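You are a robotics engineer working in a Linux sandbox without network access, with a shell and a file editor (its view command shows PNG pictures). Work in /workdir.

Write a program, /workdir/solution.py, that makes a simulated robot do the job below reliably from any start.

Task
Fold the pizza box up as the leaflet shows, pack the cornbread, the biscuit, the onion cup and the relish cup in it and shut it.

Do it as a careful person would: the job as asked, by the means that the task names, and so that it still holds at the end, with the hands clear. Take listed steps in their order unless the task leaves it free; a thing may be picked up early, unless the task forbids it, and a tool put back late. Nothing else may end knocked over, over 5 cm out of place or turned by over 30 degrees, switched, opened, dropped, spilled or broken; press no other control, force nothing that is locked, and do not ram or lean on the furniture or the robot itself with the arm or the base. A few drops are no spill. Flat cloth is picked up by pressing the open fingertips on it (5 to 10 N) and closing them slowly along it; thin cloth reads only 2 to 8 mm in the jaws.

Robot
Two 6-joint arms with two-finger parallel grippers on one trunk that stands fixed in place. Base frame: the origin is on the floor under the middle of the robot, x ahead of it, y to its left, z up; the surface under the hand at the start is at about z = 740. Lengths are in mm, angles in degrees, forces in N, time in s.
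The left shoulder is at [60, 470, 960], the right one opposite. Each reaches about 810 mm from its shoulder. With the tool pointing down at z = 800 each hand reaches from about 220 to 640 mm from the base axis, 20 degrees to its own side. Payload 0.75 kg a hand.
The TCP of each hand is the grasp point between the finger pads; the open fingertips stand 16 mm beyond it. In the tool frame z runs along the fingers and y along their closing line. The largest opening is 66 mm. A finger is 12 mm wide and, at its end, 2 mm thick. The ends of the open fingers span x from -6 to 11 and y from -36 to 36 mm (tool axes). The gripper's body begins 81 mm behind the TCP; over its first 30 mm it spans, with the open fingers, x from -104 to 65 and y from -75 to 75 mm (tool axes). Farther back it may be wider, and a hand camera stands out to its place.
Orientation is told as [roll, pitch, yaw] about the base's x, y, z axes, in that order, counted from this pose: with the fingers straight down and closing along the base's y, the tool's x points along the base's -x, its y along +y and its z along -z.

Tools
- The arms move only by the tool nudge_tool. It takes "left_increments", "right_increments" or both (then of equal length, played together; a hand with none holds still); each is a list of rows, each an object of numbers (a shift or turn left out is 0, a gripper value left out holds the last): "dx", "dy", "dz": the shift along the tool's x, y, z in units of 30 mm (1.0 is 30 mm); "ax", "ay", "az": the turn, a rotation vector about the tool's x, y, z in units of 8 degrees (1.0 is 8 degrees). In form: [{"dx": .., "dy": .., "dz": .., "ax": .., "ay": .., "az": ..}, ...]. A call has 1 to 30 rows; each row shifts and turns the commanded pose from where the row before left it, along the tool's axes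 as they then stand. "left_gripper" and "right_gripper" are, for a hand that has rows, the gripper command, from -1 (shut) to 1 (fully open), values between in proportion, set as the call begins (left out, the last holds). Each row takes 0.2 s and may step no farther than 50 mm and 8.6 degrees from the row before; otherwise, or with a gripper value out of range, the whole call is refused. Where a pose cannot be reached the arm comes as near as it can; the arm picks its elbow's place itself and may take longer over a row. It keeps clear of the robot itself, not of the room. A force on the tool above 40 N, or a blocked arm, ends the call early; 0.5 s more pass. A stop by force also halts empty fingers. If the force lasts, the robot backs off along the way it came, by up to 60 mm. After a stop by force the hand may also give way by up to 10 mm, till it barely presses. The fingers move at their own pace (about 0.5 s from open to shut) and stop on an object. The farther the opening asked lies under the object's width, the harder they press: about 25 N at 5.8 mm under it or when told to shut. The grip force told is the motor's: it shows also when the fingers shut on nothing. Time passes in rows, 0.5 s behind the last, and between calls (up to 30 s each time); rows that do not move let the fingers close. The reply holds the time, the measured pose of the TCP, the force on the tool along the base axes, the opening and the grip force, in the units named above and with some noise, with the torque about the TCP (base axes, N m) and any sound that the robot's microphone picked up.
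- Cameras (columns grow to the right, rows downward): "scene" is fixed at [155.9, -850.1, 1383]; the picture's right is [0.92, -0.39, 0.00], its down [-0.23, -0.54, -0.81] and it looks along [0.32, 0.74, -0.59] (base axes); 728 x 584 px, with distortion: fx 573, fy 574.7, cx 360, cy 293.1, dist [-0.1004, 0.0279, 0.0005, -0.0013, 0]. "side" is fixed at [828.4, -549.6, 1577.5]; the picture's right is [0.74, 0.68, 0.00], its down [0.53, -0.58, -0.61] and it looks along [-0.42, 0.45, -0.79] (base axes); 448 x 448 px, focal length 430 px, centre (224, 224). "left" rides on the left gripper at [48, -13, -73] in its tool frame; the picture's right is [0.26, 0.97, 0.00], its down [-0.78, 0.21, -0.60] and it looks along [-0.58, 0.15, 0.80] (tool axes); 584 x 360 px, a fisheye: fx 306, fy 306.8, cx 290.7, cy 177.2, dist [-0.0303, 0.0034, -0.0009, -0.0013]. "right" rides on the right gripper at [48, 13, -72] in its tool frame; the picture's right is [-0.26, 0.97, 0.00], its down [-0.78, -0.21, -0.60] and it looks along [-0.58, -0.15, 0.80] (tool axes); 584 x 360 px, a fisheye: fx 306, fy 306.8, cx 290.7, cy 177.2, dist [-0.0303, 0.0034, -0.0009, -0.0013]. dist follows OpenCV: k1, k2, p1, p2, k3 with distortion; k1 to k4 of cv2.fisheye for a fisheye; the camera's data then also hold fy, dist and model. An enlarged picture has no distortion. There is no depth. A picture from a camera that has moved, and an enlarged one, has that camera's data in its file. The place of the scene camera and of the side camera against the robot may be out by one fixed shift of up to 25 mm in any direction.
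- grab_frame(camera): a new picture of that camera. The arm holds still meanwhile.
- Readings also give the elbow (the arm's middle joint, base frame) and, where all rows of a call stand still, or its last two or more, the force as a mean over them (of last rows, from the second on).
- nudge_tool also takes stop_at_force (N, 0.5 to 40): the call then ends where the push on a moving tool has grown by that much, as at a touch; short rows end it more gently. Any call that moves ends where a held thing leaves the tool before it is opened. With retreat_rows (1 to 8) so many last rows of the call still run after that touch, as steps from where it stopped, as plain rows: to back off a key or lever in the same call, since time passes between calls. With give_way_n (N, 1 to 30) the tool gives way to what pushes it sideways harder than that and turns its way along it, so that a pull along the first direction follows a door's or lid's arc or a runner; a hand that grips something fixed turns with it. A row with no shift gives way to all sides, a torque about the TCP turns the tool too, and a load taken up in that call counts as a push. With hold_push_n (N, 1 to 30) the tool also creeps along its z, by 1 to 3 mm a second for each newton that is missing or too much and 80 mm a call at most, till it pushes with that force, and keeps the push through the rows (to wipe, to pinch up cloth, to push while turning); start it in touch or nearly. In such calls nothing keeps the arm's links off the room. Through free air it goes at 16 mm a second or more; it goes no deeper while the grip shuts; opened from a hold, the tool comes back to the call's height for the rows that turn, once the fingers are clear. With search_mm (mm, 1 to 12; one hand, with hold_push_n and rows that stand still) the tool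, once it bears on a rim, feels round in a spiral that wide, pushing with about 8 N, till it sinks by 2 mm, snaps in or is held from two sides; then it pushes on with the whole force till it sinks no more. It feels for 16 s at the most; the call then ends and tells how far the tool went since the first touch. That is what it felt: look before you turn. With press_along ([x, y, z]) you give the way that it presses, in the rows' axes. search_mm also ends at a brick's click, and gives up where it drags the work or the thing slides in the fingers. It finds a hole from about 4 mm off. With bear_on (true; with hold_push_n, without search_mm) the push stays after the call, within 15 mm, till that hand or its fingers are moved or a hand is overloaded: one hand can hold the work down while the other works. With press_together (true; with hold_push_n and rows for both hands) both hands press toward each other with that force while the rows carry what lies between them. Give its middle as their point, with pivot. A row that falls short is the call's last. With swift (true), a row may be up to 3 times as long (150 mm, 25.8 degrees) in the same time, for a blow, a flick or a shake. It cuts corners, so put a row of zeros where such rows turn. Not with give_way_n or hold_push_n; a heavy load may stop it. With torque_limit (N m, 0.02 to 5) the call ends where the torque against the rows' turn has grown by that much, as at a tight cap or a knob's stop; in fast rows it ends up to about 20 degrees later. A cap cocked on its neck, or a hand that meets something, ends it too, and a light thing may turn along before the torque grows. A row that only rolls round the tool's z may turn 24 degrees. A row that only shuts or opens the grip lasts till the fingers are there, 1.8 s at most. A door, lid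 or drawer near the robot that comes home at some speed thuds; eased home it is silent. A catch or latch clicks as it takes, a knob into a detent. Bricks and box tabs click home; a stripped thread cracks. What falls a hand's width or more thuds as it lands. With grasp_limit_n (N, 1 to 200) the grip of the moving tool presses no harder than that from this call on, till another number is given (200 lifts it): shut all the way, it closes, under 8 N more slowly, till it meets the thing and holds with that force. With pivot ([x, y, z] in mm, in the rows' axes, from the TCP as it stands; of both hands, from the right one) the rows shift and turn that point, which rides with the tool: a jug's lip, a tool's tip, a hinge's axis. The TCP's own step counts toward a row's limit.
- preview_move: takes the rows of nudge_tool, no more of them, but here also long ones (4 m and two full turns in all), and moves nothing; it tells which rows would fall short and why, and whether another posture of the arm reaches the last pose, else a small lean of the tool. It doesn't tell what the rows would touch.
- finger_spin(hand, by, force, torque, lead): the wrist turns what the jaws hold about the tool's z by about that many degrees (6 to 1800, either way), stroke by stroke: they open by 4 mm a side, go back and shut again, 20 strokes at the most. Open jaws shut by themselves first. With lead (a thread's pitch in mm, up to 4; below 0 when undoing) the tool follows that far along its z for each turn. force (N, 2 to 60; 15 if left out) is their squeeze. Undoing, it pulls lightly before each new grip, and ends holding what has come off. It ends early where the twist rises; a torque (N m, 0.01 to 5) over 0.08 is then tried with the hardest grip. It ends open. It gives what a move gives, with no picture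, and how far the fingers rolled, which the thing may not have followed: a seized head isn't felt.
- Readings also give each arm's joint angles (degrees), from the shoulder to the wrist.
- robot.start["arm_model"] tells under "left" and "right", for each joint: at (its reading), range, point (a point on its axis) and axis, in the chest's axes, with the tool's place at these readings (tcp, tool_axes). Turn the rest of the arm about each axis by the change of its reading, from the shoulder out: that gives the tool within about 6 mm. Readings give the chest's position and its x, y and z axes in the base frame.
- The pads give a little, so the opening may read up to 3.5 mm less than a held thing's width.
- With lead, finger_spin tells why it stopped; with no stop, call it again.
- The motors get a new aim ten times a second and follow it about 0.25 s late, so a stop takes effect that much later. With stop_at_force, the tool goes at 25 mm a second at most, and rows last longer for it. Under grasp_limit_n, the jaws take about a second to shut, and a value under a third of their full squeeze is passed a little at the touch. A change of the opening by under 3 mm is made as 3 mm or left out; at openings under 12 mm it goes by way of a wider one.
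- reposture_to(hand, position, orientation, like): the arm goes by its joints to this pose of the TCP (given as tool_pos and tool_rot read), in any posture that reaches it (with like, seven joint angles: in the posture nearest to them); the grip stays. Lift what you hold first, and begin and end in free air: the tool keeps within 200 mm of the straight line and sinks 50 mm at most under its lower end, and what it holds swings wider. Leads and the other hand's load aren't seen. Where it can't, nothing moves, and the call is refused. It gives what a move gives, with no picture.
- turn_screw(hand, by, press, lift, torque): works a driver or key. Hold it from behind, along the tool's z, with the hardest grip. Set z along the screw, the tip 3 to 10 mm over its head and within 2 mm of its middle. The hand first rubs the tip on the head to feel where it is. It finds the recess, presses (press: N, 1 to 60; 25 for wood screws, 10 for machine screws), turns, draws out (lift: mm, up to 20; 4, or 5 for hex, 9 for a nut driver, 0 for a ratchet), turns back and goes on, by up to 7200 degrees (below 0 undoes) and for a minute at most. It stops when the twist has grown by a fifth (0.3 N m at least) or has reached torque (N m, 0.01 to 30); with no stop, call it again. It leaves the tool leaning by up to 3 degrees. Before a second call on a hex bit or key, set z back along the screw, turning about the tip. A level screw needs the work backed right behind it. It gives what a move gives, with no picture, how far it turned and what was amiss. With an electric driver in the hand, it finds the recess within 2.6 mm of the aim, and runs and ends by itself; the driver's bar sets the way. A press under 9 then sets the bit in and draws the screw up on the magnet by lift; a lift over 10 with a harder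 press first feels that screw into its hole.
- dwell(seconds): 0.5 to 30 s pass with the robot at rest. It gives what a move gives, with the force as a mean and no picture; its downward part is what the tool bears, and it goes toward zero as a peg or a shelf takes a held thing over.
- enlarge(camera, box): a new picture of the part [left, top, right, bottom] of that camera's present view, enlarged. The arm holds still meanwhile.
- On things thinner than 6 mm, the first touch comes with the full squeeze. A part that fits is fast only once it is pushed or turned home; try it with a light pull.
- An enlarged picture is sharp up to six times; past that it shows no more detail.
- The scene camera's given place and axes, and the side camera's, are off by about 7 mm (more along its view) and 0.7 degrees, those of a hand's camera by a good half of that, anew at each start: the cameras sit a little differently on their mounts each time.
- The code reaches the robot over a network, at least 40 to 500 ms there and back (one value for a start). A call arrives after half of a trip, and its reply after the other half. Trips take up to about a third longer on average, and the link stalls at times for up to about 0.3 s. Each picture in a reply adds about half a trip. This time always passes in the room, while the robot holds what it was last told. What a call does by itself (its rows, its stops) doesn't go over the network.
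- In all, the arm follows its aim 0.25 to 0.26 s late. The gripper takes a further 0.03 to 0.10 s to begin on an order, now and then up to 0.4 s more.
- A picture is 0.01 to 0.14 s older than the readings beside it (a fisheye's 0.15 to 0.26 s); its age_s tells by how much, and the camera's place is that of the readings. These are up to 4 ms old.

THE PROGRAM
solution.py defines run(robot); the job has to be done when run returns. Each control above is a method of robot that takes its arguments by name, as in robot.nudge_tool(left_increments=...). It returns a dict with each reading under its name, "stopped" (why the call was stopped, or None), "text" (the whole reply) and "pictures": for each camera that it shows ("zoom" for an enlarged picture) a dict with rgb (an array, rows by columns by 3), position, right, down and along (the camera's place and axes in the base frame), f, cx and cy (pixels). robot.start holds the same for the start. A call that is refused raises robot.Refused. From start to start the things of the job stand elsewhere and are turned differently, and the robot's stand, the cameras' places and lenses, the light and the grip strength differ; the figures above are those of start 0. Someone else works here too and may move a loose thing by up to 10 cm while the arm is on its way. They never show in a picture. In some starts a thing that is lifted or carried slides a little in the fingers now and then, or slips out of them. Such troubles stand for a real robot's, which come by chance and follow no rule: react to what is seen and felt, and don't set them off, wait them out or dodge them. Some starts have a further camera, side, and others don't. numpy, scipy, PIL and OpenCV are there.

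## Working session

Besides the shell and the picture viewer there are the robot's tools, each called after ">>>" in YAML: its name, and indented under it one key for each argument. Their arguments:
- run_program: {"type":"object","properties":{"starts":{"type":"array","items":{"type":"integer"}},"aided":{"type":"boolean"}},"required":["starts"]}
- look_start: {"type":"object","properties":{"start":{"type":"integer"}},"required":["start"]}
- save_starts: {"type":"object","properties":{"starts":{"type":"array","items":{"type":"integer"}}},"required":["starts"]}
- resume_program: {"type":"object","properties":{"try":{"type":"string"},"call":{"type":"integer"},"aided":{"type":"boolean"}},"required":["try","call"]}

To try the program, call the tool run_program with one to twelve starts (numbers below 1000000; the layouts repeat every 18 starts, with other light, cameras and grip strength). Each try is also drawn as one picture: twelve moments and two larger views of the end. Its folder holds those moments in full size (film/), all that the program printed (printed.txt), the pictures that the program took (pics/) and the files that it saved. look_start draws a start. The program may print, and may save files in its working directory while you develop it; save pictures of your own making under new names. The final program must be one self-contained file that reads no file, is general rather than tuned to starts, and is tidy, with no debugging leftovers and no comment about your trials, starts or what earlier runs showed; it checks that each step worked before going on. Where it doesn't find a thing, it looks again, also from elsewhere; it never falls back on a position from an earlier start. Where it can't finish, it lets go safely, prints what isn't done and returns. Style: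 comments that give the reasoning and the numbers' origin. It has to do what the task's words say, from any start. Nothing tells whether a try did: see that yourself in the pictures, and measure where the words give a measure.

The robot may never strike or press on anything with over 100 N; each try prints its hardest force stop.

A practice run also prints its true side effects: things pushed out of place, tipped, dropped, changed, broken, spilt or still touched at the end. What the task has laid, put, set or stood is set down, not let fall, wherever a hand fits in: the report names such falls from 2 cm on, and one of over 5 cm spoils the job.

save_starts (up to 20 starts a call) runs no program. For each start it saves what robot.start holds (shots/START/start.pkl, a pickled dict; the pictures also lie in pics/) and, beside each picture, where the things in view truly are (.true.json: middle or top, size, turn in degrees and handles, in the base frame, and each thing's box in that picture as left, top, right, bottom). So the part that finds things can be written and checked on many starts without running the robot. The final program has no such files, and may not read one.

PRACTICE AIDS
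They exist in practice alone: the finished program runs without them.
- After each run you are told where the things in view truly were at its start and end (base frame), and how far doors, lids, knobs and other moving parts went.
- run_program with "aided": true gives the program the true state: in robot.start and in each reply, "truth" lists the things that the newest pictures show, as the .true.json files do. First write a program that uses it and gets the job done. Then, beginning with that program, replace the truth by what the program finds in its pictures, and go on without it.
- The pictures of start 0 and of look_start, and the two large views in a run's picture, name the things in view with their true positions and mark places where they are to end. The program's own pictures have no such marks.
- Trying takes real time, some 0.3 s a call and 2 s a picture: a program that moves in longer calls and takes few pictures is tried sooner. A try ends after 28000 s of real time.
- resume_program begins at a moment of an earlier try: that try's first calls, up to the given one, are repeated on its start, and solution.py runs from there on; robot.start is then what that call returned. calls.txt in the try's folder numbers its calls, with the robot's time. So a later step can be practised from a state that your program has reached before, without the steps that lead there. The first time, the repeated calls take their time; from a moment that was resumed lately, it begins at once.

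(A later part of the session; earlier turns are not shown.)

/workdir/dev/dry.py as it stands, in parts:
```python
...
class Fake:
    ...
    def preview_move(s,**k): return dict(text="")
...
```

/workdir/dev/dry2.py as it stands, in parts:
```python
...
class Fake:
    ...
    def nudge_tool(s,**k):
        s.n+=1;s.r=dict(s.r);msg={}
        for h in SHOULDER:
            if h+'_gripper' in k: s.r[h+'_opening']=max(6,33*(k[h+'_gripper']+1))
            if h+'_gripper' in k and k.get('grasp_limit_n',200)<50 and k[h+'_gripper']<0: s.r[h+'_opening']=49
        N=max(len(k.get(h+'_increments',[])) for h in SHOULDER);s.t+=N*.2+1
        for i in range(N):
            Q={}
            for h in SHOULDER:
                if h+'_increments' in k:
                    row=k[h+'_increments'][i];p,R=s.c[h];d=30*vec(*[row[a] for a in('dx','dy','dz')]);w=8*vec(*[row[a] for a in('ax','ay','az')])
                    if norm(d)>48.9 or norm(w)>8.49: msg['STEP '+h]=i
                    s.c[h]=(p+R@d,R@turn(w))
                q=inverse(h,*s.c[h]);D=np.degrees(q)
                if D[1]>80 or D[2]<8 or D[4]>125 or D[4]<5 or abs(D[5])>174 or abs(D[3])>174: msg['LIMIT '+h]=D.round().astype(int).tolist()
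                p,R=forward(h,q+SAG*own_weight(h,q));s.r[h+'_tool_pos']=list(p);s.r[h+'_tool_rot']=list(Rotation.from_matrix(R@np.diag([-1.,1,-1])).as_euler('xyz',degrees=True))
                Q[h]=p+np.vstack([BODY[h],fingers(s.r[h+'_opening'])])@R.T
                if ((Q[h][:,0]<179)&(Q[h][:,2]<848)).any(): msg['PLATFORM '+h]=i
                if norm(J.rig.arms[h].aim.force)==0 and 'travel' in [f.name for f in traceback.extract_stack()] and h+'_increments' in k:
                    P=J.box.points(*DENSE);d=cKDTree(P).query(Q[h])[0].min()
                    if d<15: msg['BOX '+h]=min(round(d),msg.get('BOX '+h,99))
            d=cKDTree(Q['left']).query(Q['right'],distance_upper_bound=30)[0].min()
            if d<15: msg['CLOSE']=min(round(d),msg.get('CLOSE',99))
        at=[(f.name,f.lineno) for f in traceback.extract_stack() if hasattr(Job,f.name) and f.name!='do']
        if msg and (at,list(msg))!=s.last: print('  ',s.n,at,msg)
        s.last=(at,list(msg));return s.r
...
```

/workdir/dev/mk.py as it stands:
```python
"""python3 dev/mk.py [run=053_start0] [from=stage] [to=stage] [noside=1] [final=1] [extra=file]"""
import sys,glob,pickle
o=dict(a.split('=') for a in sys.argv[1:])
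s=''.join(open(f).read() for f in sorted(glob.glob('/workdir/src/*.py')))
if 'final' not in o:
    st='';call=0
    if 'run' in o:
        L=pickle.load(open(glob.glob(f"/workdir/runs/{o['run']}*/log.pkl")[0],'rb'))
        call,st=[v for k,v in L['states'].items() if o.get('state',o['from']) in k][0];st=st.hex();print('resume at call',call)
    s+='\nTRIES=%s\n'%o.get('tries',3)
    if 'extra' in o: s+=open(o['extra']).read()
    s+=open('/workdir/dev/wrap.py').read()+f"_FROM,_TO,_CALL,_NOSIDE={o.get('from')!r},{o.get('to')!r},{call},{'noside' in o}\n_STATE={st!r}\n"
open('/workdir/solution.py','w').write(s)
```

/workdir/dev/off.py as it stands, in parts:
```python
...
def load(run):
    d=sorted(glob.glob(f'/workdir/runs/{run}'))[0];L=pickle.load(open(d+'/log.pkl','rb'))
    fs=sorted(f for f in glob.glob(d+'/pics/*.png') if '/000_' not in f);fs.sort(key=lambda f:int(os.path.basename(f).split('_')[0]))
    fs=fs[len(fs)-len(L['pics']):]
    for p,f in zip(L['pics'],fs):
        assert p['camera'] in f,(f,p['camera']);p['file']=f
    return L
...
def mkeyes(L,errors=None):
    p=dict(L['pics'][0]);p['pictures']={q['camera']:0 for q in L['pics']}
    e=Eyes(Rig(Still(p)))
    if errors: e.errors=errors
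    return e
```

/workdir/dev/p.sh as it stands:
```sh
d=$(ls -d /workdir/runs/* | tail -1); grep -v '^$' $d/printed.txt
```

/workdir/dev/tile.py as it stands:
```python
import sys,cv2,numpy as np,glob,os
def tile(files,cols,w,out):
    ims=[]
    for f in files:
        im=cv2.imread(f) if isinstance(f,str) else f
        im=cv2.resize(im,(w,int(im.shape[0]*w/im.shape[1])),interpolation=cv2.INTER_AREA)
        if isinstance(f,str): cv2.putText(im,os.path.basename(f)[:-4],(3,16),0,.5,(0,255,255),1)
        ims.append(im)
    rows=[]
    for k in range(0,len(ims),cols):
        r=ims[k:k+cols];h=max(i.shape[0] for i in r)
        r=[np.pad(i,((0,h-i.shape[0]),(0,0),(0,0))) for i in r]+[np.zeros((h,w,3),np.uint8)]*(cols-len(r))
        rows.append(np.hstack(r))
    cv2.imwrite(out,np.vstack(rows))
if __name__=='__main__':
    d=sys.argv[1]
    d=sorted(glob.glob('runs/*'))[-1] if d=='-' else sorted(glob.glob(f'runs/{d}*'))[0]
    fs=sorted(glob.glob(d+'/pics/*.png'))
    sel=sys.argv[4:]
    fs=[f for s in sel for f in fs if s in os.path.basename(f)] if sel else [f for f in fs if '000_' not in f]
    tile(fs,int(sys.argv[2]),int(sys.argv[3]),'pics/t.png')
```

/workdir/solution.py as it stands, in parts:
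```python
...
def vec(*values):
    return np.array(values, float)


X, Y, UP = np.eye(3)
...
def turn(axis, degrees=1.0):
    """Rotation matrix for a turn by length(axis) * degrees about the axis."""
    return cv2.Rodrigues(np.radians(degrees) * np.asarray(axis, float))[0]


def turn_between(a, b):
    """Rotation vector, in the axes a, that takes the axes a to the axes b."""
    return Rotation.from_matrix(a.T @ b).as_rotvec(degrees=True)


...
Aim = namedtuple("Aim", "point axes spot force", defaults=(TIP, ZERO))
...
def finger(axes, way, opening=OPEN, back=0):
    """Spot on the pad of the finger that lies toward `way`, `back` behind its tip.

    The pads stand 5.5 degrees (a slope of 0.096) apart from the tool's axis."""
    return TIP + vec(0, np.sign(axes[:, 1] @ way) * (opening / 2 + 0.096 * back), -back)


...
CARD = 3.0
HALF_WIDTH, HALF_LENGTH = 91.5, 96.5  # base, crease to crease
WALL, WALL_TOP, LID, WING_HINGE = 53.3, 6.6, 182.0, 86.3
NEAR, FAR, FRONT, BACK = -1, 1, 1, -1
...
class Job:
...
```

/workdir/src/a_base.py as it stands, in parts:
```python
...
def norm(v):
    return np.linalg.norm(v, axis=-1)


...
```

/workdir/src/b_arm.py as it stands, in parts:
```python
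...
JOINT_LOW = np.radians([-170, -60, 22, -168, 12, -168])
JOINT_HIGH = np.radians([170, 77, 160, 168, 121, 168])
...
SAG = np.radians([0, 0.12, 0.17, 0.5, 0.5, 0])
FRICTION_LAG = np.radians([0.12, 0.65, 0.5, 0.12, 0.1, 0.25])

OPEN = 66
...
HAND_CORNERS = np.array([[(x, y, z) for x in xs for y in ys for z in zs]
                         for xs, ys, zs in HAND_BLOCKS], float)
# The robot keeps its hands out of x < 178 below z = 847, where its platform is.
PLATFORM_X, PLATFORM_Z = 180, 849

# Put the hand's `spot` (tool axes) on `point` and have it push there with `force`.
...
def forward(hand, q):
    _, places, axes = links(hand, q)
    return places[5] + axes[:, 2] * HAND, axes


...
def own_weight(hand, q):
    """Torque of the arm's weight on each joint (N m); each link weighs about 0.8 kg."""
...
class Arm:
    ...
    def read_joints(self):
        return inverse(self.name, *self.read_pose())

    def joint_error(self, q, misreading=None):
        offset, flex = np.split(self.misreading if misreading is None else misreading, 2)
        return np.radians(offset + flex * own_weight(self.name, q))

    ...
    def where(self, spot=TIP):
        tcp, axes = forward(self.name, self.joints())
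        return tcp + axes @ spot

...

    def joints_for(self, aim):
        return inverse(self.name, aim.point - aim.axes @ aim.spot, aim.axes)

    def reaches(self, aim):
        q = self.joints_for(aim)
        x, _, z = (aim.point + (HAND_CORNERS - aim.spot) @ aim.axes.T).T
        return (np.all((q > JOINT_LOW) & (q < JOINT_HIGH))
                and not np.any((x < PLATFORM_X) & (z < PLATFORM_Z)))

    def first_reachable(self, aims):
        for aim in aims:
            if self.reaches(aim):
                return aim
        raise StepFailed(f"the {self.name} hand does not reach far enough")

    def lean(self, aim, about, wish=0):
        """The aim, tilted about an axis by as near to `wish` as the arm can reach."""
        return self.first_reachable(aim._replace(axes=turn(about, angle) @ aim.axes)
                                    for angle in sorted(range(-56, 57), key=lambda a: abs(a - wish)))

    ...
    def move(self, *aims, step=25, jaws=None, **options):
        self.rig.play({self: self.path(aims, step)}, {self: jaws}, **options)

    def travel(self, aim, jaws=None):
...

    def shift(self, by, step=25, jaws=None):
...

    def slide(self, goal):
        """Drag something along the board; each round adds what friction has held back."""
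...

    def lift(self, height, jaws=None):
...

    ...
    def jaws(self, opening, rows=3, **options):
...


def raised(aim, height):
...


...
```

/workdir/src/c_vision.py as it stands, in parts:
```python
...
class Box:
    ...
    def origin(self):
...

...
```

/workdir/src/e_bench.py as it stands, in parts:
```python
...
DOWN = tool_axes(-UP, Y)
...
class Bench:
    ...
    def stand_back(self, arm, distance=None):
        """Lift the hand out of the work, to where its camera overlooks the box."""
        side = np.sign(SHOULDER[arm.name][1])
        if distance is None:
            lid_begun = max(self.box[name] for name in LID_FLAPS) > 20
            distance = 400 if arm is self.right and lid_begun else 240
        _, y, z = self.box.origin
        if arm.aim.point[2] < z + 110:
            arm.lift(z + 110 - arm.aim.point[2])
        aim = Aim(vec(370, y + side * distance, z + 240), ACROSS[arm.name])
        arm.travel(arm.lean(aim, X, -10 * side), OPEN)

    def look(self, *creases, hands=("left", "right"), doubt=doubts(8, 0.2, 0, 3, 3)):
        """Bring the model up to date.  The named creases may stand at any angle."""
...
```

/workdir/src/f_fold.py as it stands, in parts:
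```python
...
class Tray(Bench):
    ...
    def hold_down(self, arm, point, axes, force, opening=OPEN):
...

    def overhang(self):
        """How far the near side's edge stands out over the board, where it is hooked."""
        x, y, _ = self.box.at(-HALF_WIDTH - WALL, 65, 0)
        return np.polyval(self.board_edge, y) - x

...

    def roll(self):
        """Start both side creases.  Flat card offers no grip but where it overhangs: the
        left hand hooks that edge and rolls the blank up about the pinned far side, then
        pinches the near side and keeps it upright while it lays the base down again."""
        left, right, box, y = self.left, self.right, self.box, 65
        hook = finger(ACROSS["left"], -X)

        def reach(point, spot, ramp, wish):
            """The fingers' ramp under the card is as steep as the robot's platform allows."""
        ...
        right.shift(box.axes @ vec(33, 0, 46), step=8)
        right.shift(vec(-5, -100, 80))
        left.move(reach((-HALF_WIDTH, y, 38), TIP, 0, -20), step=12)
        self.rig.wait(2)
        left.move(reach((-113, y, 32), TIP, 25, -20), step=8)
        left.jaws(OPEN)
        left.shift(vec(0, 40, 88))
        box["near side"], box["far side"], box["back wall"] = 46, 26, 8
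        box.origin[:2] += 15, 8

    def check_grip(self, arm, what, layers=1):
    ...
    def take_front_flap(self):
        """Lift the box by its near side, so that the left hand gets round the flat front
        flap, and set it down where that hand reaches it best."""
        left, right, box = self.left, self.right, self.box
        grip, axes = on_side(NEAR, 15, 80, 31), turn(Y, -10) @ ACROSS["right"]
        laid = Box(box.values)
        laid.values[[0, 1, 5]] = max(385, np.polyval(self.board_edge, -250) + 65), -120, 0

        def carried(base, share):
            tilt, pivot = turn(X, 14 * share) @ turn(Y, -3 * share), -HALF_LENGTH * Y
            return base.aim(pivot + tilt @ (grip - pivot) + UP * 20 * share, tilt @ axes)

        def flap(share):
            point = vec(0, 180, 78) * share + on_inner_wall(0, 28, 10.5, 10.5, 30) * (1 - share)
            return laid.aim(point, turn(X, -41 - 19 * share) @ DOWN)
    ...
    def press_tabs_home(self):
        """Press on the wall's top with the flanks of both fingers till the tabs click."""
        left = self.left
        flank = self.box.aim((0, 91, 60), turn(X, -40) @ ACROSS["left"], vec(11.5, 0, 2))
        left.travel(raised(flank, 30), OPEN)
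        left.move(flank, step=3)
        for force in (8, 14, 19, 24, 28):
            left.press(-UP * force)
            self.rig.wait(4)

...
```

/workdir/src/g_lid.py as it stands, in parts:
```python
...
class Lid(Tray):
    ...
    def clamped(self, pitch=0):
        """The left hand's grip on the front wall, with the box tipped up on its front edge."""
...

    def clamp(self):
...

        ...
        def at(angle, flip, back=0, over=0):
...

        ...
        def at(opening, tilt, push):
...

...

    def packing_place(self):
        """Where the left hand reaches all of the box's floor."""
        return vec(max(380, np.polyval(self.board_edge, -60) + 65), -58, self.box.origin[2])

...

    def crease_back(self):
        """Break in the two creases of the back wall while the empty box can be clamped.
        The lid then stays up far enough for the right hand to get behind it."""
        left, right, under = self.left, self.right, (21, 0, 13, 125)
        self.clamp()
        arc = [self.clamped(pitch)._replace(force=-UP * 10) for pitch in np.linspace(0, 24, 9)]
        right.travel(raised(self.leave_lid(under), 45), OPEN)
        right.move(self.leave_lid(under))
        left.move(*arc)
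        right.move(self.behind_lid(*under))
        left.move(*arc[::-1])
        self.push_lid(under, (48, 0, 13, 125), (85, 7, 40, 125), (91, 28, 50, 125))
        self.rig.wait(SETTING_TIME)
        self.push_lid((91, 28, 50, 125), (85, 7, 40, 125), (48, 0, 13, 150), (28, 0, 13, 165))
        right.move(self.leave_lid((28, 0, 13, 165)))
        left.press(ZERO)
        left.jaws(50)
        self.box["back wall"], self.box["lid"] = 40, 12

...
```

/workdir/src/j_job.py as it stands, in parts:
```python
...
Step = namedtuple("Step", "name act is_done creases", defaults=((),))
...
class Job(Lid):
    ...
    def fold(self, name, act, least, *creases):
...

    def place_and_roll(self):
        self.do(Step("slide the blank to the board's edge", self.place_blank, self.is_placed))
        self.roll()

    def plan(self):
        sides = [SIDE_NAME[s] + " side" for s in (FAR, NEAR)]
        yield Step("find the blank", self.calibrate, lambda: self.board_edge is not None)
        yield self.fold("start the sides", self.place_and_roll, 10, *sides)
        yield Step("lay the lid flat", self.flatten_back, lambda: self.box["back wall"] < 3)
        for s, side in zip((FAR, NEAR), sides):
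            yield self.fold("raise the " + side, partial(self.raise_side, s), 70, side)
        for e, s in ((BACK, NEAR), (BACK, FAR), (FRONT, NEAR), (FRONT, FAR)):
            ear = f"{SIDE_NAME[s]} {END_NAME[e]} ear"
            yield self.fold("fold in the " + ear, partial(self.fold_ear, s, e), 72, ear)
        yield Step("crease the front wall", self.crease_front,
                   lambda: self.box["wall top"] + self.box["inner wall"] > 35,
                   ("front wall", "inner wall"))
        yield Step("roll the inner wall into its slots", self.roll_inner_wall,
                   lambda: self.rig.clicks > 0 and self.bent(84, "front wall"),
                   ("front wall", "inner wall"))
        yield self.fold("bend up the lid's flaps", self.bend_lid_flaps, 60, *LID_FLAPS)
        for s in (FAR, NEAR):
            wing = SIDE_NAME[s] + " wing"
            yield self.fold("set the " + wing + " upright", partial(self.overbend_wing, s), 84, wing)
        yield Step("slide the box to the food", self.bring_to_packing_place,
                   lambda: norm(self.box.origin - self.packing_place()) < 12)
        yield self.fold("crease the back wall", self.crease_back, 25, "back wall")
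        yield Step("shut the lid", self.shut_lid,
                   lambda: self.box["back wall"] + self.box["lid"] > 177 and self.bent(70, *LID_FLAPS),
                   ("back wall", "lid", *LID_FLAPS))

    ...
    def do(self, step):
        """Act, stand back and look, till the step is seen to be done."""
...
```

```bash
cd /workdir && grep -v '^$' runs/024_start0/printed.txt | cut -c1-170 | head -14; grep -l preview runs/*/solution.py | head; cat > /tmp/x1.py <<'EOF'
def _probe(self):
    L=self.left;self.stand_back(L,300);out=[]
    def ok(aim):
        tcp,axes=L.sent;g=aim.point-aim.axes@aim.spot
        r=self.rig.robot.preview_move(left_increments=[dict(zip(("dx","dy","dz","ax","ay","az"),np.r_[axes.T@(g-tcp)/30,turn_between(axes,aim.axes)/8].tolist()))])
        return r['text']
    hook=finger(ACROSS['left'],-X)
    good=ok(Aim(vec(330,-100,790),turn(X,-18)@ACROSS['left'],hook));print(good[:400]);print(ok(Aim(vec(200,-100,750),turn(X,-18)@ACROSS['left'],hook))[:600])
    for spin,r,t in ((0,0,-18),(0,6,-18),(0,13,-18),(0,25,-18),(0,13,-30),(0,13,-8),(40,13,-10),(-40,13,-18)):
        for z in (746,760,775,790,805):
            lo,hi=170,310;R=turn(Y,-r)@turn(X,t)@turn(UP,spin)@ACROSS['left']
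            for k in range(7):
                m=(lo+hi)/2
                if ok(Aim(vec(m,-100,z),R,hook))[:30]==good[:30]: hi=m
                else: lo=m
            out.append((spin,r,t,z,round(hi)))
    print(out)
Job.plan=lambda self:[Step('probe',lambda:_probe(self),lambda:False)]
EOF
python3 dev/mk.py extra=/tmp/x1.py tries=1; grep -h -i -A2 "short" runs/019_start0/printed.txt | head -8 | cut -c1-300
```

```text
42 astride box [393.0, -198.0, 753.0] -180.0 t0 fs=26 fbe=1 ns=46 bw=3 | tip [156.5 -61.8  24.4] lag [-0.1  0.2 -0.6] F [2.6 0.7 3.2] o 66.0
43 upright box [389.0, -199.0, 753.0] 178.0 t0 fbe=-1 fs=83 bw=2 ns=46 | tip [ 93.7 -68.9  53.8] lag [ 5.  -6.9 -1.1] F [13.5  3.  -4.9] o 66.0
46 pinch box [389.0, -199.0, 753.0] 178.0 t0 fs=86 fbe=-1 bw=2 ns=45 | tip [ 87.6 -64.6  32.1] lag [-3.9 -2.6 -0.4] F [-13.7  -6.3   5.4] o 2.2
51 over box [397.0, -199.0, 753.0] 178.0 t0 fs=138 fbe=-6 bw=2 ffe=-6 ns=45 | tip [ 68.7 -63.7  21.7] lag [ 1.  -1.7  0.3] F [2.1 0.7 6.1] o 2.1
[-0.1  0.1  0.1 -0.1  0.5  0.5]
54 set box [391.0, -201.0, 753.0] -180.0 t0 fs=79 fbe=-1 fw=1 ffe=-1 bw=2 ns=45 | tip [ 98.1 -60.1  98.2] lag [ 1.2  1.9 -3.8] F [ 0.8  0.7 -3.5] o 50.4
60 astride box [390.0, -199.0, 753.0] -180.0 t0 fw=1 ns=45 nbe=-1 ffe=-1 fs=79 bw=2 | tip [-146.2  -64.4   39.5] lag [-1.6 -0.4 -0.5] F [0.7 1.4 3. ] o 66.0
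61 upright box [390.0, -199.0, 753.0] -180.0 t0 fw=1 ns=85 nbe=-1 ffe=-1 bw=2 fs=79 | tip [-96.4 -60.2  54.4] lag [-7.7  1.8 -0.5] F [-10.7  -3.7   2.9] o 66.0
64 pinch box [391.0, -198.0, 753.0] -179.0 t0 fw=1 ns=88 nbe=-1 ffe=-1 fs=79 bw=2 | tip [-89.6 -61.5  32.4] lag [ 1.9  0.5 -0.1] F [ 9.4  5.3 -2.8] o 2.1
69 over box [388.0, -199.0, 753.0] -180.0 t0 ns=138 nbe=-6 bw=2 nfe=-6 ffe=-1 fs=78 | tip [-69.8 -59.3  22.4] lag [-2.1  2.7  1. ] F [-7.1 -2.5  5.1] o 2.1
[ 0.4 -0.  -0.   0.3  0.2 -0. ]
72 set box [390.0, -199.0, 753.0] 180.0 t0 nbe=-1 ns=79 nfe=-1 ffe=-1 bw=2 fs=78 | tip [-96.2 -61.2 102.5] lag [0.7 0.8 0.4] F [-1.5 -1.3 -5.1] o 50.4
81 pinch box [389.0, -199.0, 754.0] 179.0 t0 nbe=-2 iw=1 ffe=-1 fw=-2 bw=2 ns=88 lid=-2 nfe=-1 | tip [ -94.1 -134.4   28.3] lag [-0.   0.6 -1.7] F [2.8 0.9 1. ] o 2.2
82 ear half box [388.0, -199.0, 759.0] 179.0 t1 nbe=69 bw=2 iw=2 wt=1 ffe=-1 fw=-2 ns=90 lid=-2 fbe=-1 | tip [ -55.7 -106.7   36.4] lag [-1.2  0.7 -0.5] F [-5.2 -2.9 -0.1
runs/004_start0/solution.py
runs/018_start0/solution.py
runs/019_start0/solution.py
224 747 8 left hand would fall short: row 1 (row 1: the arm would meet the robot's body; short by 10.0 mm and 2.0 degrees; no clear posture reaches the last pose from here; it does with the tool turned by [0.0, 15.0, 0.0] degrees about the base axes)
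224 744 10 left hand would fall short: row 1 (row 1: the arm would meet the robot's body; short by 16.0 mm and 3.0 degrees; no clear posture reaches the last pose from here; it does with the tool turned by [0.0, 15.0, 0.0] degrees about the base axes)
224 740 10 left hand would fall short: row 1 (row 1: the arm would meet the robot's body; short by 21.0 mm and 4.0 degrees; no clear posture reaches the last pose from here; it does with the tool turned by [0.0, 15.0, 0.0] degrees about the base axes)
224 744 20 left hand would fall short: row 1 (row 1: the arm would meet the robot's body; short by 27.0 mm and 6.0 degrees; no clear posture reaches the last pose from here; it does with the tool turned by [0.0, 15.0, 0.0] degrees about the base axes)
240 744 20 left hand would fall short: row 1 (row 1: the arm would meet the robot's body; short by 22.0 mm and 5.0 degrees; no clear posture reaches the last pose from here; it does with the tool turned by [0.0, 15.0, 0.0] degrees about the base axes)
255 744 20 every row is in reach
180 790 0 left hand would fall short: row 1 (row 1: the arm would meet the robot's body; short by 24.0 mm and 5.0 degrees; no clear posture reaches the last pose from here)
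150 820 0 left hand would fall short: row 1 (row 1: the arm would meet the robot's body; short by 39.0 mm and 8.0 degrees; no clear posture reaches the last pose from here; it does with the tool turned by [0.0, 30.0, 0.0] degrees about the base axes)
```

>>> run_program:
  starts: [12]
  aided: true

```text
start 12: the program ran to its end; ended at 24 s after 287 calls; force stops 0; side effects: none; picture: runs/055_start12/film.png
truly, at the start (base frame, mm): pizza box middle [408.0, -102.0, 754.0], turned 180.0 degrees; cornbread middle [305.0, 183.0, 774.0], turned -78.0 degrees; pizza box inside top [408.0, -104.0, 755.0], turned 180.0 degrees; biscuit middle [379.0, 199.0, 769.0], turned 102.0 degrees; onion cup middle [452.0, 222.0, 773.0], turned 101.0 degrees; relish cup middle [528.0, 209.0, 766.0], turned 89.0 degrees; pizza box right side middle [289.0, -102.0, 754.0], turned to -0.0 degrees (shut 90.0, open 0.0); pizza box right front ear middle [290.0, 21.0, 754.0], turned to -0.0 degrees (shut 90.0, open 0.0); pizza box front wall middle [408.0, 21.0, 754.0], turned to -0.0 degrees (shut 90.0, open 0.0); black packing board middle [408.0, -124.0, 746.0], turned -90.0 degrees; pizza box wall top middle [408.0, 51.0, 754.0], turned to 0.0 degrees (shut 90.0, open 0.0); pizza box inner wall middle [408.0, 81.0, 753.0], turned to 0.0 degrees (shut 90.0, open 0.0); pizza box right back ear middle [289.0, -224.0, 753.0], turned to 0.0 degrees (shut 90.0, open 0.0); pizza box back wall middle [407.0, -225.0, 753.0], turned to 0.0 degrees (shut 90.0, open 0.0); pizza box left side middle [526.0, -102.0, 754.0], turned to -0.0 degrees (shut 90.0, open 0.0); pizza box left front ear middle [526.0, 20.0, 754.0], turned to -0.0 degrees (shut 90.0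, open 0.0)
truly, at the end (base frame, mm): pizza box middle [408.0, -102.0, 754.0], turned 180.0 degrees; cornbread middle [305.0, 183.0, 774.0], turned -78.0 degrees; pizza box inside top [408.0, -104.0, 755.0], turned 180.0 degrees; biscuit middle [379.0, 199.0, 769.0], turned 102.0 degrees; onion cup middle [452.0, 222.0, 773.0], turned 101.0 degrees; relish cup middle [528.0, 209.0, 766.0], turned 89.0 degrees; pizza box right side middle [289.0, -102.0, 754.0], turned to -0.0 degrees (shut 90.0, open 0.0); pizza box right front ear middle [290.0, 21.0, 754.0], turned to -0.0 degrees (shut 90.0, open 0.0); sheet pan middle [434.0, 251.0, 757.0], turned -65.0 degrees; pizza box front wall middle [408.0, 21.0, 754.0], turned to -0.0 degrees (shut 90.0, open 0.0); black packing board middle [408.0, -124.0, 746.0], turned -90.0 degrees; pizza box inner wall middle [408.0, 81.0, 753.0], turned to 0.0 degrees (shut 90.0, open 0.0); pizza box wall top middle [408.0, 51.0, 754.0], turned to 0.0 degrees (shut 90.0, open 0.0); pizza box right back ear middle [289.0, -224.0, 753.0], turned to 0.0 degrees (shut 90.0, open 0.0); pizza box back wall middle [407.0, -225.0, 753.0], turned to 0.0 degrees (shut 90.0, open 0.0); pizza box left side middle [526.0, -102.0, 754.0], turned to -0.0 degrees (shut 90.0, open 0.0)
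truly, parts that move: pizza box right side turns from 90 (shut) to 0 (open) degrees: -0 at the start, -0 to -0 on the way, -0 at the end; pizza box right front ear turns from 90 (shut) to 0 (open) degrees: -0 at the start, -0 to -0 on the way, -0 at the end; pizza box front wall turns from 90 (shut) to 0 (open) degrees: -0 at the start, -0 to -0 on the way, -0 at the end; pizza box wall top turns from 90 (shut) to 0 (open) degrees: 0 at the start, 0 to 0 on the way, 0 at the end; pizza box inner wall turns from 90 (shut) to 0 (open) degrees: 0 at the start, 0 to 0 on the way, 0 at the end; pizza box right back ear turns from 90 (shut) to 0 (open) degrees: 0 at the start, 0 to 0 on the way, 0 at the end; pizza box back wall turns from 90 (shut) to 0 (open) degrees: 0 at the start, 0 to 0 on the way, 0 at the end; pizza box left side turns from 90 (shut) to 0 (open) degrees: -0 at the start, -0 to -0 on the way, -0 at the end
```

```bash
cd /workdir && sh dev/p.sh | cut -c1-250; cat > /tmp/t9.py <<'EOF'
exec(open('/workdir/dev/off.py').read())
out=eval([l for l in open('/workdir/runs/055_start12/printed.txt') if l.startswith('[(')][0])
hook=finger(ACROSS['left'],-X)
for spin,r,t,z,x in out:
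    R=turn(Y,-r)@turn(X,t)@turn(UP,spin)@ACROSS['left'];P=vec(x,-100,z)+(HAND_CORNERS[0]-hook)@R.T
    print(spin,r,t,z,x,P[np.argsort(P[:,0])[:4]][:,[0,2]].round().astype(int).tolist())
EOF
python3 /tmp/t9.py
```

```text
== probe 0 t0 real0
left hand would fall short: row 1 (row 1: the arm would meet the other arm; short by 124.0 mm and 3.0 degrees; no clear posture reaches the last pose from here; it does with the tool turned by [-11.0, -10.0, 3.0] degrees about the base axes)
left hand would fall short: row 1 (row 1: the arm would meet the robot's body; short by 15.0 mm and 0.0 degrees; no clear posture reaches the last pose from here; it does with the tool turned by [0.0, 14.0, -5.0] degrees about the base axes)
[(0, 0, -18, 746, 287), (0, 0, -18, 760, 267), (0, 0, -18, 775, 256), (0, 0, -18, 790, 250), (0, 0, -18, 805, 241), (0, 6, -18, 746, 306), (0, 6, -18, 760, 284), (0, 6, -18, 775, 273), (0, 6, -18, 790, 264), (0, 6, -18, 805, 256), (0, 13, -18, 746, 3
FAILED 1 StepFailed('could not probe') [('do', 1398)]
0 0 -18 746 287 [[245, 865], [245, 836], [245, 824], [245, 853]]
0 0 -18 760 267 [[225, 879], [225, 850], [225, 838], [225, 867]]
0 0 -18 775 256 [[214, 894], [214, 865], [214, 853], [214, 882]]
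0 0 -18 790 250 [[208, 909], [208, 880], [208, 868], [208, 897]]
0 0 -18 805 241 [[199, 924], [199, 895], [199, 883], [199, 912]]
0 6 -18 746 306 [[252, 860], [253, 848], [255, 832], [256, 819]]
0 6 -18 760 284 [[230, 874], [231, 862], [233, 846], [234, 833]]
0 6 -18 775 273 [[219, 889], [220, 877], [222, 861], [223, 848]]
0 6 -18 790 264 [[210, 904], [211, 892], [213, 876], [214, 863]]
0 6 -18 805 256 [[202, 919], [203, 907], [205, 891], [206, 878]]
0 13 -18 746 310 [[242, 853], [245, 840], [249, 825], [252, 813]]
0 13 -18 760 301 [[233, 867], [236, 854], [240, 839], [243, 827]]
0 13 -18 775 291 [[223, 882], [226, 869], [230, 854], [233, 842]]
0 13 -18 790 284 [[216, 897], [219, 884], [223, 869], [226, 857]]
0 13 -18 805 275 [[207, 912], [210, 899], [214, 884], [217, 872]]
0 25 -18 746 171 [[83, 836], [88, 825], [95, 810], [100, 799]]
0 25 -18 760 171 [[83, 850], [88, 839], [95, 824], [100, 813]]
0 25 -18 775 171 [[83, 865], [88, 854], [95, 839], [100, 828]]
0 25 -18 790 310 [[222, 880], [227, 869], [234, 854], [239, 843]]
0 25 -18 805 307 [[219, 895], [224, 884], [231, 869], [236, 858]]
0 13 -30 746 310 [[244, 847], [248, 827], [249, 822], [254, 802]]
0 13 -30 760 310 [[244, 861], [248, 841], [249, 836], [254, 816]]
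0 13 -30 775 310 [[244, 876], [248, 856], [249, 851], [254, 831]]
0 13 -30 790 310 [[244, 891], [248, 871], [249, 866], [254, 846]]
0 13 -30 805 307 [[241, 906], [245, 886], [246, 881], [251, 861]]
0 13 -8 746 171 [[103, 853], [104, 848], [110, 824], [111, 819]]
0 13 -8 760 273 [[205, 867], [206, 862], [212, 838], [213, 833]]
0 13 -8 775 266 [[198, 882], [199, 877], [205, 853], [206, 848]]
0 13 -8 790 259 [[191, 897], [192, 892], [198, 868], [199, 863]]
0 13 -8 805 247 [[179, 912], [180, 907], [186, 883], [187, 878]]
40 13 -10 746 310 [[241, 852], [247, 823], [265, 863], [271, 834]]
40 13 -10 760 309 [[240, 866], [246, 837], [264, 877], [270, 848]]
40 13 -10 775 295 [[226, 881], [232, 852], [250, 892], [256, 863]]
40 13 -10 790 290 [[221, 896], [227, 867], [245, 907], [251, 878]]
40 13 -10 805 283 [[214, 911], [220, 882], [238, 922], [244, 893]]
-40 13 -18 746 171 [[101, 842], [108, 814], [129, 838], [135, 811]]
-40 13 -18 760 289 [[219, 856], [226, 828], [247, 852], [253, 825]]
-40 13 -18 775 282 [[212, 871], [219, 843], [240, 867], [246, 840]]
-40 13 -18 790 273 [[203, 886], [210, 858], [231, 882], [237, 855]]
-40 13 -18 805 264 [[194, 901], [201, 873], [222, 897], [228, 870]]
```

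```bash
cd /workdir; sed -i "s/self.stand_back(L,300);/self.stand_back(self.right,450);self.stand_back(L,300);/; s/\[:30\]==good\[:30\]/.startswith('every')/" /tmp/x1.py && python3 dev/mk.py extra=/tmp/x1.py tries=1
```

```text
(no output)
```

>>> run_program:
  starts: [12]
  aided: true

```text
start 12: the program ran to its end; ended at 30 s after 288 calls; force stops 0; side effects: none; picture: runs/056_start12/film.png
truly, at the start (base frame, mm): pizza box middle [408.0, -102.0, 754.0], turned 180.0 degrees; cornbread middle [305.0, 183.0, 774.0], turned -78.0 degrees; pizza box inside top [408.0, -104.0, 755.0], turned 180.0 degrees; biscuit middle [379.0, 199.0, 769.0], turned 102.0 degrees; onion cup middle [452.0, 222.0, 773.0], turned 101.0 degrees; relish cup middle [528.0, 209.0, 766.0], turned 89.0 degrees; pizza box right side middle [289.0, -102.0, 754.0], turned to -0.0 degrees (shut 90.0, open 0.0); pizza box right front ear middle [290.0, 21.0, 754.0], turned to -0.0 degrees (shut 90.0, open 0.0); pizza box front wall middle [408.0, 21.0, 754.0], turned to -0.0 degrees (shut 90.0, open 0.0); black packing board middle [408.0, -124.0, 746.0], turned -90.0 degrees; pizza box wall top middle [408.0, 51.0, 754.0], turned to 0.0 degrees (shut 90.0, open 0.0); pizza box inner wall middle [408.0, 81.0, 753.0], turned to 0.0 degrees (shut 90.0, open 0.0); pizza box right back ear middle [289.0, -224.0, 753.0], turned to 0.0 degrees (shut 90.0, open 0.0); pizza box back wall middle [407.0, -225.0, 753.0], turned to 0.0 degrees (shut 90.0, open 0.0); pizza box left side middle [526.0, -102.0, 754.0], turned to -0.0 degrees (shut 90.0, open 0.0); pizza box left front ear middle [526.0, 20.0, 754.0], turned to -0.0 degrees (shut 90.0, open 0.0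)
truly, at the end (base frame, mm): pizza box middle [408.0, -102.0, 754.0], turned 180.0 degrees; cornbread middle [305.0, 183.0, 774.0], turned -78.0 degrees; pizza box inside top [408.0, -104.0, 755.0], turned 180.0 degrees; biscuit middle [379.0, 199.0, 769.0], turned 102.0 degrees; onion cup middle [452.0, 222.0, 773.0], turned 101.0 degrees; relish cup middle [528.0, 209.0, 766.0], turned 89.0 degrees; sheet pan middle [434.0, 251.0, 757.0], turned -65.0 degrees; pizza box inner wall middle [408.0, 81.0, 753.0], turned to 0.0 degrees (shut 90.0, open 0.0); pizza box lid flap middle [407.0, -457.0, 753.0], turned to -0.0 degrees (shut 90.0, open 0.0); pizza box wall top middle [408.0, 51.0, 754.0], turned to 0.0 degrees (shut 90.0, open 0.0); pizza box front wall middle [408.0, 21.0, 754.0], turned to -0.0 degrees (shut 90.0, open 0.0); pizza box right front ear middle [290.0, 21.0, 754.0], turned to -0.0 degrees (shut 90.0, open 0.0); pizza box lid middle [407.0, -343.0, 753.0], turned to -0.0 degrees (shut 90.0, open 0.0); pizza box left front ear middle [526.0, 20.0, 754.0], turned to -0.0 degrees (shut 90.0, open 0.0); pizza box right lid wing middle [300.0, -347.0, 753.0], turned to 0.0 degrees (shut 90.0, open 0.0); pizza box left lid wing middle [515.0, -347.0, 753.0], turned to 0.0 degrees (shut 90.0, open 0.0)
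truly, parts that move: pizza box right side turns from 90 (shut) to 0 (open) degrees: -0 at the start, -0 to -0 on the way, -0 at the end; pizza box right front ear turns from 90 (shut) to 0 (open) degrees: -0 at the start, -0 to -0 on the way, -0 at the end; pizza box front wall turns from 90 (shut) to 0 (open) degrees: -0 at the start, -0 to -0 on the way, -0 at the end; pizza box wall top turns from 90 (shut) to 0 (open) degrees: 0 at the start, 0 to 0 on the way, 0 at the end; pizza box inner wall turns from 90 (shut) to 0 (open) degrees: 0 at the start, 0 to 0 on the way, 0 at the end; pizza box right back ear turns from 90 (shut) to 0 (open) degrees: 0 at the start, 0 to 0 on the way, 0 at the end; pizza box back wall turns from 90 (shut) to 0 (open) degrees: 0 at the start, 0 to 0 on the way, 0 at the end; pizza box left side turns from 90 (shut) to 0 (open) degrees: -0 at the start, -0 to -0 on the way, -0 at the end
```

```bash
cd /workdir && sed -i 's/055_start12/056_start12/; s/P\[np.argsort(P\[:,0\])\[:4\]\]/P[np.argsort(P[:,0]+P[:,2]*.8)[:1]]/; s/tolist())$/tolist(),end="\\n" if z==805 else " | ")/' /tmp/t9.py; python3 /tmp/t9.py
```

```text
0 0 -18 746 220 [[178, 824]] | 0 0 -18 760 204 [[162, 838]] | 0 0 -18 775 204 [[162, 853]] | 0 0 -18 790 201 [[159, 868]] | 0 0 -18 805 194 [[152, 883]]
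0 6 -18 746 229 [[179, 819]] | 0 6 -18 760 213 [[163, 833]] | 0 6 -18 775 210 [[160, 848]] | 0 6 -18 790 206 [[156, 863]] | 0 6 -18 805 198 [[148, 878]]
0 13 -18 746 240 [[182, 813]] | 0 13 -18 760 237 [[179, 827]] | 0 13 -18 775 218 [[160, 842]] | 0 13 -18 790 214 [[156, 857]] | 0 13 -18 805 204 [[146, 872]]
0 25 -18 746 264 [[193, 799]] | 0 25 -18 760 258 [[187, 813]] | 0 25 -18 775 250 [[179, 828]] | 0 25 -18 790 227 [[156, 843]] | 0 25 -18 805 217 [[146, 858]]
0 13 -30 746 240 [[184, 802]] | 0 13 -30 760 237 [[181, 816]] | 0 13 -30 775 231 [[175, 831]] | 0 13 -30 790 215 [[159, 846]] | 0 13 -30 805 207 [[151, 861]]
0 13 -8 746 241 [[181, 819]] | 0 13 -8 760 221 [[161, 833]] | 0 13 -8 775 218 [[158, 848]] | 0 13 -8 790 212 [[152, 863]] | 0 13 -8 805 202 [[142, 878]]
40 13 -10 746 239 [[176, 823]] | 40 13 -10 760 228 [[165, 837]] | 40 13 -10 775 228 [[165, 852]] | 40 13 -10 790 217 [[154, 867]] | 40 13 -10 805 206 [[143, 882]]
-40 13 -18 746 245 [[182, 814]] | -40 13 -18 760 240 [[177, 828]] | -40 13 -18 775 230 [[167, 843]] | -40 13 -18 790 222 [[159, 858]] | -40 13 -18 805 208 [[145, 873]]
```

```bash
cd /workdir && cat > /tmp/t10.py <<'EOF'
exec(open('/workdir/dev/off.py').read())
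np.set_printoptions(precision=2)
for n in (4,11,17):
    L=load(f'054_start{n}');e=mkeyes(L)
    for h,a in e.rig.arms.items():
        E=[];S=[];P=[];W=[];prev=None
        for c in L['calls']:
            if h not in c['moved']: continue
            e.rig.reply=c;aim=Aim(*c['aims'][h]);q=a.joints_for(aim)
            if prev is not None: E.append(np.degrees(a.read_joints()-q));S.append(np.clip(4*(q-prev)/FRICTION_LAG,-1,1));P.append(c['at'][h]-aim.point)
            prev=q
        E,S=np.array(E),np.array(S);k=np.array([np.polyfit(S[:,j],E[:,j],1) for j in range(6)])
        print(n,h,'dlag',-k[:,0],'bias',k[:,1],'pos',np.mean(P,0).round(1),np.std(P,0).round(1))
EOF
python3 /tmp/t10.py
```

```text
4 left dlag [0.08 0.16 0.37 0.16 0.2  0.17] bias [ 0.06 -0.01  0.51  0.   -0.27  0.01] pos [-0.6  0.8 -2.2] [1.  0.7 1.3]
4 right dlag [ 0.03 -0.11 -0.04  0.06  0.06  0.15] bias [-0.02  0.14  0.06  0.02  0.08 -0.04] pos [-1.  -0.3 -1.5] [0.8 0.7 1.1]
11 left dlag [ 0.08 -0.02  0.17  0.2   0.17  0.16] bias [-0.06  0.1   0.16  0.04  0.   -0.06] pos [-0.7  0.3 -1.6] [1.2 1.5 2. ]
11 right dlag [ 0.23 -0.1   0.04  0.15  0.08  0.27] bias [ 0.07  0.02  0.18  0.01 -0.05 -0.01] pos [-1.   0.3 -1.2] [1.1 1.6 1.5]
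17 left dlag [0.07 0.06 0.07 0.21 0.06 0.12] bias [ 0.02  0.13  0.13  0.07 -0.08  0.07] pos [-0.1  0.7 -1.9] [0.5 0.8 1.5]
17 right dlag [ 0.05 -0.05 -0.02  0.07  0.01  0.07] bias [-0.04  0.04  0.22 -0.02 -0.14 -0.03] pos [-0.7 -0.5 -1.5] [0.7 0.8 1.1]
```

```bash
cd /workdir && python3 - <<'EOF'
p='src/b_arm.py';s=open(p).read()
s=s.replace("[0.12, 0.65, 0.5, 0.12, 0.1, 0.25]","[0.19, 0.65, 0.57, 0.22, 0.18, 0.37]")
s=s.replace('''# The robot keeps its hands out of x < 178 below z = 847, where its platform is.
PLATFORM_X, PLATFORM_Z = 180, 849
''','''# The robot keeps its hands off its platform: out of these x below these z (preview_move).
PLATFORM = (185, 839), (167, 900)
''')
a=s.index('    def reaches(');b=s.index('    def first_reachable(')
s=s[:a]+'''    def reaches(self, aim):
        q = self.joints_for(aim)
        tcp, axes = forward(self.name, q - self.joint_error(q) - SAG * own_weight(self.name, q))
        x, _, z = (tcp + HAND_CORNERS @ axes.T).T
        return (np.all((q > JOINT_LOW) & (q < JOINT_HIGH))
                and not any(np.any((x < front) & (z < top)) for front, top in PLATFORM))

'''+s[b:]
s=s.replace('''    def joints_for(self''','''    def recover_command(self):
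        """In free air the readings show what the robot holds as its command, which a
        stop may have changed."""
        q = self.read_joints()
        sent = forward(self.name, q - SAG * own_weight(self.name, q) + self.lead)
        if norm(sent[0] - self.sent[0]) > 9 or norm(turn_between(sent[1], self.sent[1])) > 2.5:
            self.sent = sent

    def joints_for(self''')
open(p,'w').write(s)
p='src/e_bench.py';s=open(p).read()
s=s.replace('''-10 * side), OPEN)
''','''-10 * side), OPEN)
        arm.recover_command()
''')
open(p,'w').write(s)
p='src/f_fold.py';s=open(p).read()
a=s.index('    def overhang(');b=s.index('    def roll(')
s=s[:a]+'''    def edge_x(self, y):
        return np.polyval(self.board_edge, y)

    def slide_blank(self, x, y):
        """Slide the blank under two fingertips; they grip it better than the board does."""
        right, box, spot = self.right, self.box, vec(-10, -80, CARD + 1)
        self.hold_down(right, spot, right.lean(Aim(box.at(*spot), DOWN), X).axes, 10)
        right.slide(Aim(vec(x, y, box.origin[2]) + (right.where() - box.origin) @ box.axes,
                        box.axes.T @ right.aim.axes))
        right.lift(40)
        box.values[[0, 1, 5]] = x, y, 0

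'''+s[b:]
s=s.replace("box.origin[:2] += 15, 8\n","box.origin[1] += 8\n")
s=s.replace("left.travel(raised(flank, 30), OPEN)\n        left.move(flank, step=3)","left.travel(raised(flank, 40), OPEN)\n        left.move(flank, step=4)")
open(p,'w').write(s)
p='src/g_lid.py';s=open(p).read()
a=s.index('    def packing_place(');b=s.index('    def crease_back(')
s=s[:a]+'''    def slide_box(self, x, y):
        self.clamp()
        self.box.values[[0, 1, 5]] = x, y, 0
        self.left.slide(self.clamped())
        self.left.jaws(50)

'''+s[b:]
open(p,'w').write(s)
p='src/f_fold.py';s=open(p).read();s=s.replace("np.polyval(self.board_edge, -250)","self.edge_x(-250)");open(p,'w').write(s)
p='src/j_job.py';s=open(p).read()
a=s.index('    def place_and_roll(');b=s.index('    def plan(')
s=s[:a]+'''    def shift(self, name, act, x, y, slack):
        return Step(name, partial(act, x, y), lambda: np.all(
            np.abs(self.box.values[[0, 1, 5]] - (x, y, 0)) < slack))

    def place_and_roll(self):
        # Both arms reach the blank at x = 402; it has to overhang the board by 6 mm or more.
        x = min(402, self.edge_x(-140) + HALF_WIDTH + WALL - 11)
        self.do(self.shift("slide the blank to the edge", self.slide_blank, x, -205, (4, 10, 2)))
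        self.roll()

'''+s[b:]
s=s.replace('''        for e, s in ((BACK, NEAR)''','''        for e, s in ((BACK, NEAR)''').replace('''            yield self.fold("fold in the "''','''            if e == FRONT:
                yield self.shift("slide the box into reach", self.slide_blank, 385, -205, (13, 13, 5))
            yield self.fold("fold in the "''')
s=s.replace('''        yield Step("slide the box to the food", self.bring_to_packing_place,
                   lambda: norm(self.box.origin - self.packing_place()) < 12)
''','''        yield self.shift("slide the box to the food", self.slide_box,
                         max(380, self.edge_x(-60) + 60), -58, (10, 10, 4))
''')
open(p,'w').write(s)
EOF
python3 dev/dry2.py 0 4 12 && python3 dev/mk.py tries=2 && git add -A src dev >/dev/null 2>&1; git -c user.name=a -c user.email=a@b commit -qm port
```

```text
layout 0
   53 [('place_and_roll', 24), ('roll', 80)] {'PLATFORM left': 3}
   54 [('place_and_roll', 24), ('roll', 81)] {'PLATFORM left': 2}
   156 [('fold_ear', 147)] {'CLOSE': 13}
calls 391 time 1046
layout 4
   53 [('place_and_roll', 24), ('roll', 80)] {'PLATFORM left': 3}
   54 [('place_and_roll', 24), ('roll', 81)] {'PLATFORM left': 2}
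   156 [('fold_ear', 147)] {'CLOSE': 13}
calls 391 time 1048
layout 12
   41 [('place_and_roll', 24), ('roll', 69)] {'PLATFORM left': 6}
   42 [('place_and_roll', 24), ('roll', 70)] {'PLATFORM left': 3}
   43 [('place_and_roll', 24), ('roll', 71)] {'PLATFORM left': 14}
   92 [('raise_side', 114)] {'PLATFORM right': 8}
   157 [('fold_ear', 147)] {'CLOSE': 13}
calls 392 time 1049
bash: git: command not found
```

```bash
cd /workdir && python3 - <<'EOF'
p='src/j_job.py';s=open(p).read()
s=s.replace('''            if e == FRONT:
                yield self.shift("slide the box into reach", self.slide_blank, 385, -205, (13, 13, 5))
''','''            if e == BACK and s == NEAR:
                yield into_reach
''').replace('''            yield self.fold("raise the "''','''            yield into_reach
            yield self.fold("raise the "''').replace('''        yield Step("find the blank"''','''        into_reach = self.shift("slide the box into reach", self.slide_blank, 388, -205, (11, 11, 4))
        yield Step("find the blank"''')
open(p,'w').write(s)
p='dev/dry2.py';s=open(p).read()
s=s.replace("((Q[h][:,0]<179)&(Q[h][:,2]<848)).any()","((Q[h][:,0]<183)&(Q[h][:,2]<834)|(Q[h][:,0]<163)&(Q[h][:,2]<880)).any()")
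open(p,'w').write(s)
EOF
cat > dev/p.sh <<'EOF'
r=${1:-$(ls /workdir/runs | tail -1 | cut -c1-3)}
for d in /workdir/runs/${r}*; do echo "#### $(basename $d)"; grep -v '^$' $d/printed.txt | grep -v '^== [a-z]' | cut -c1-230 | tail -${2:-99}; done
EOF
python3 dev/mk.py tries=2
```

```text
(no output)
```

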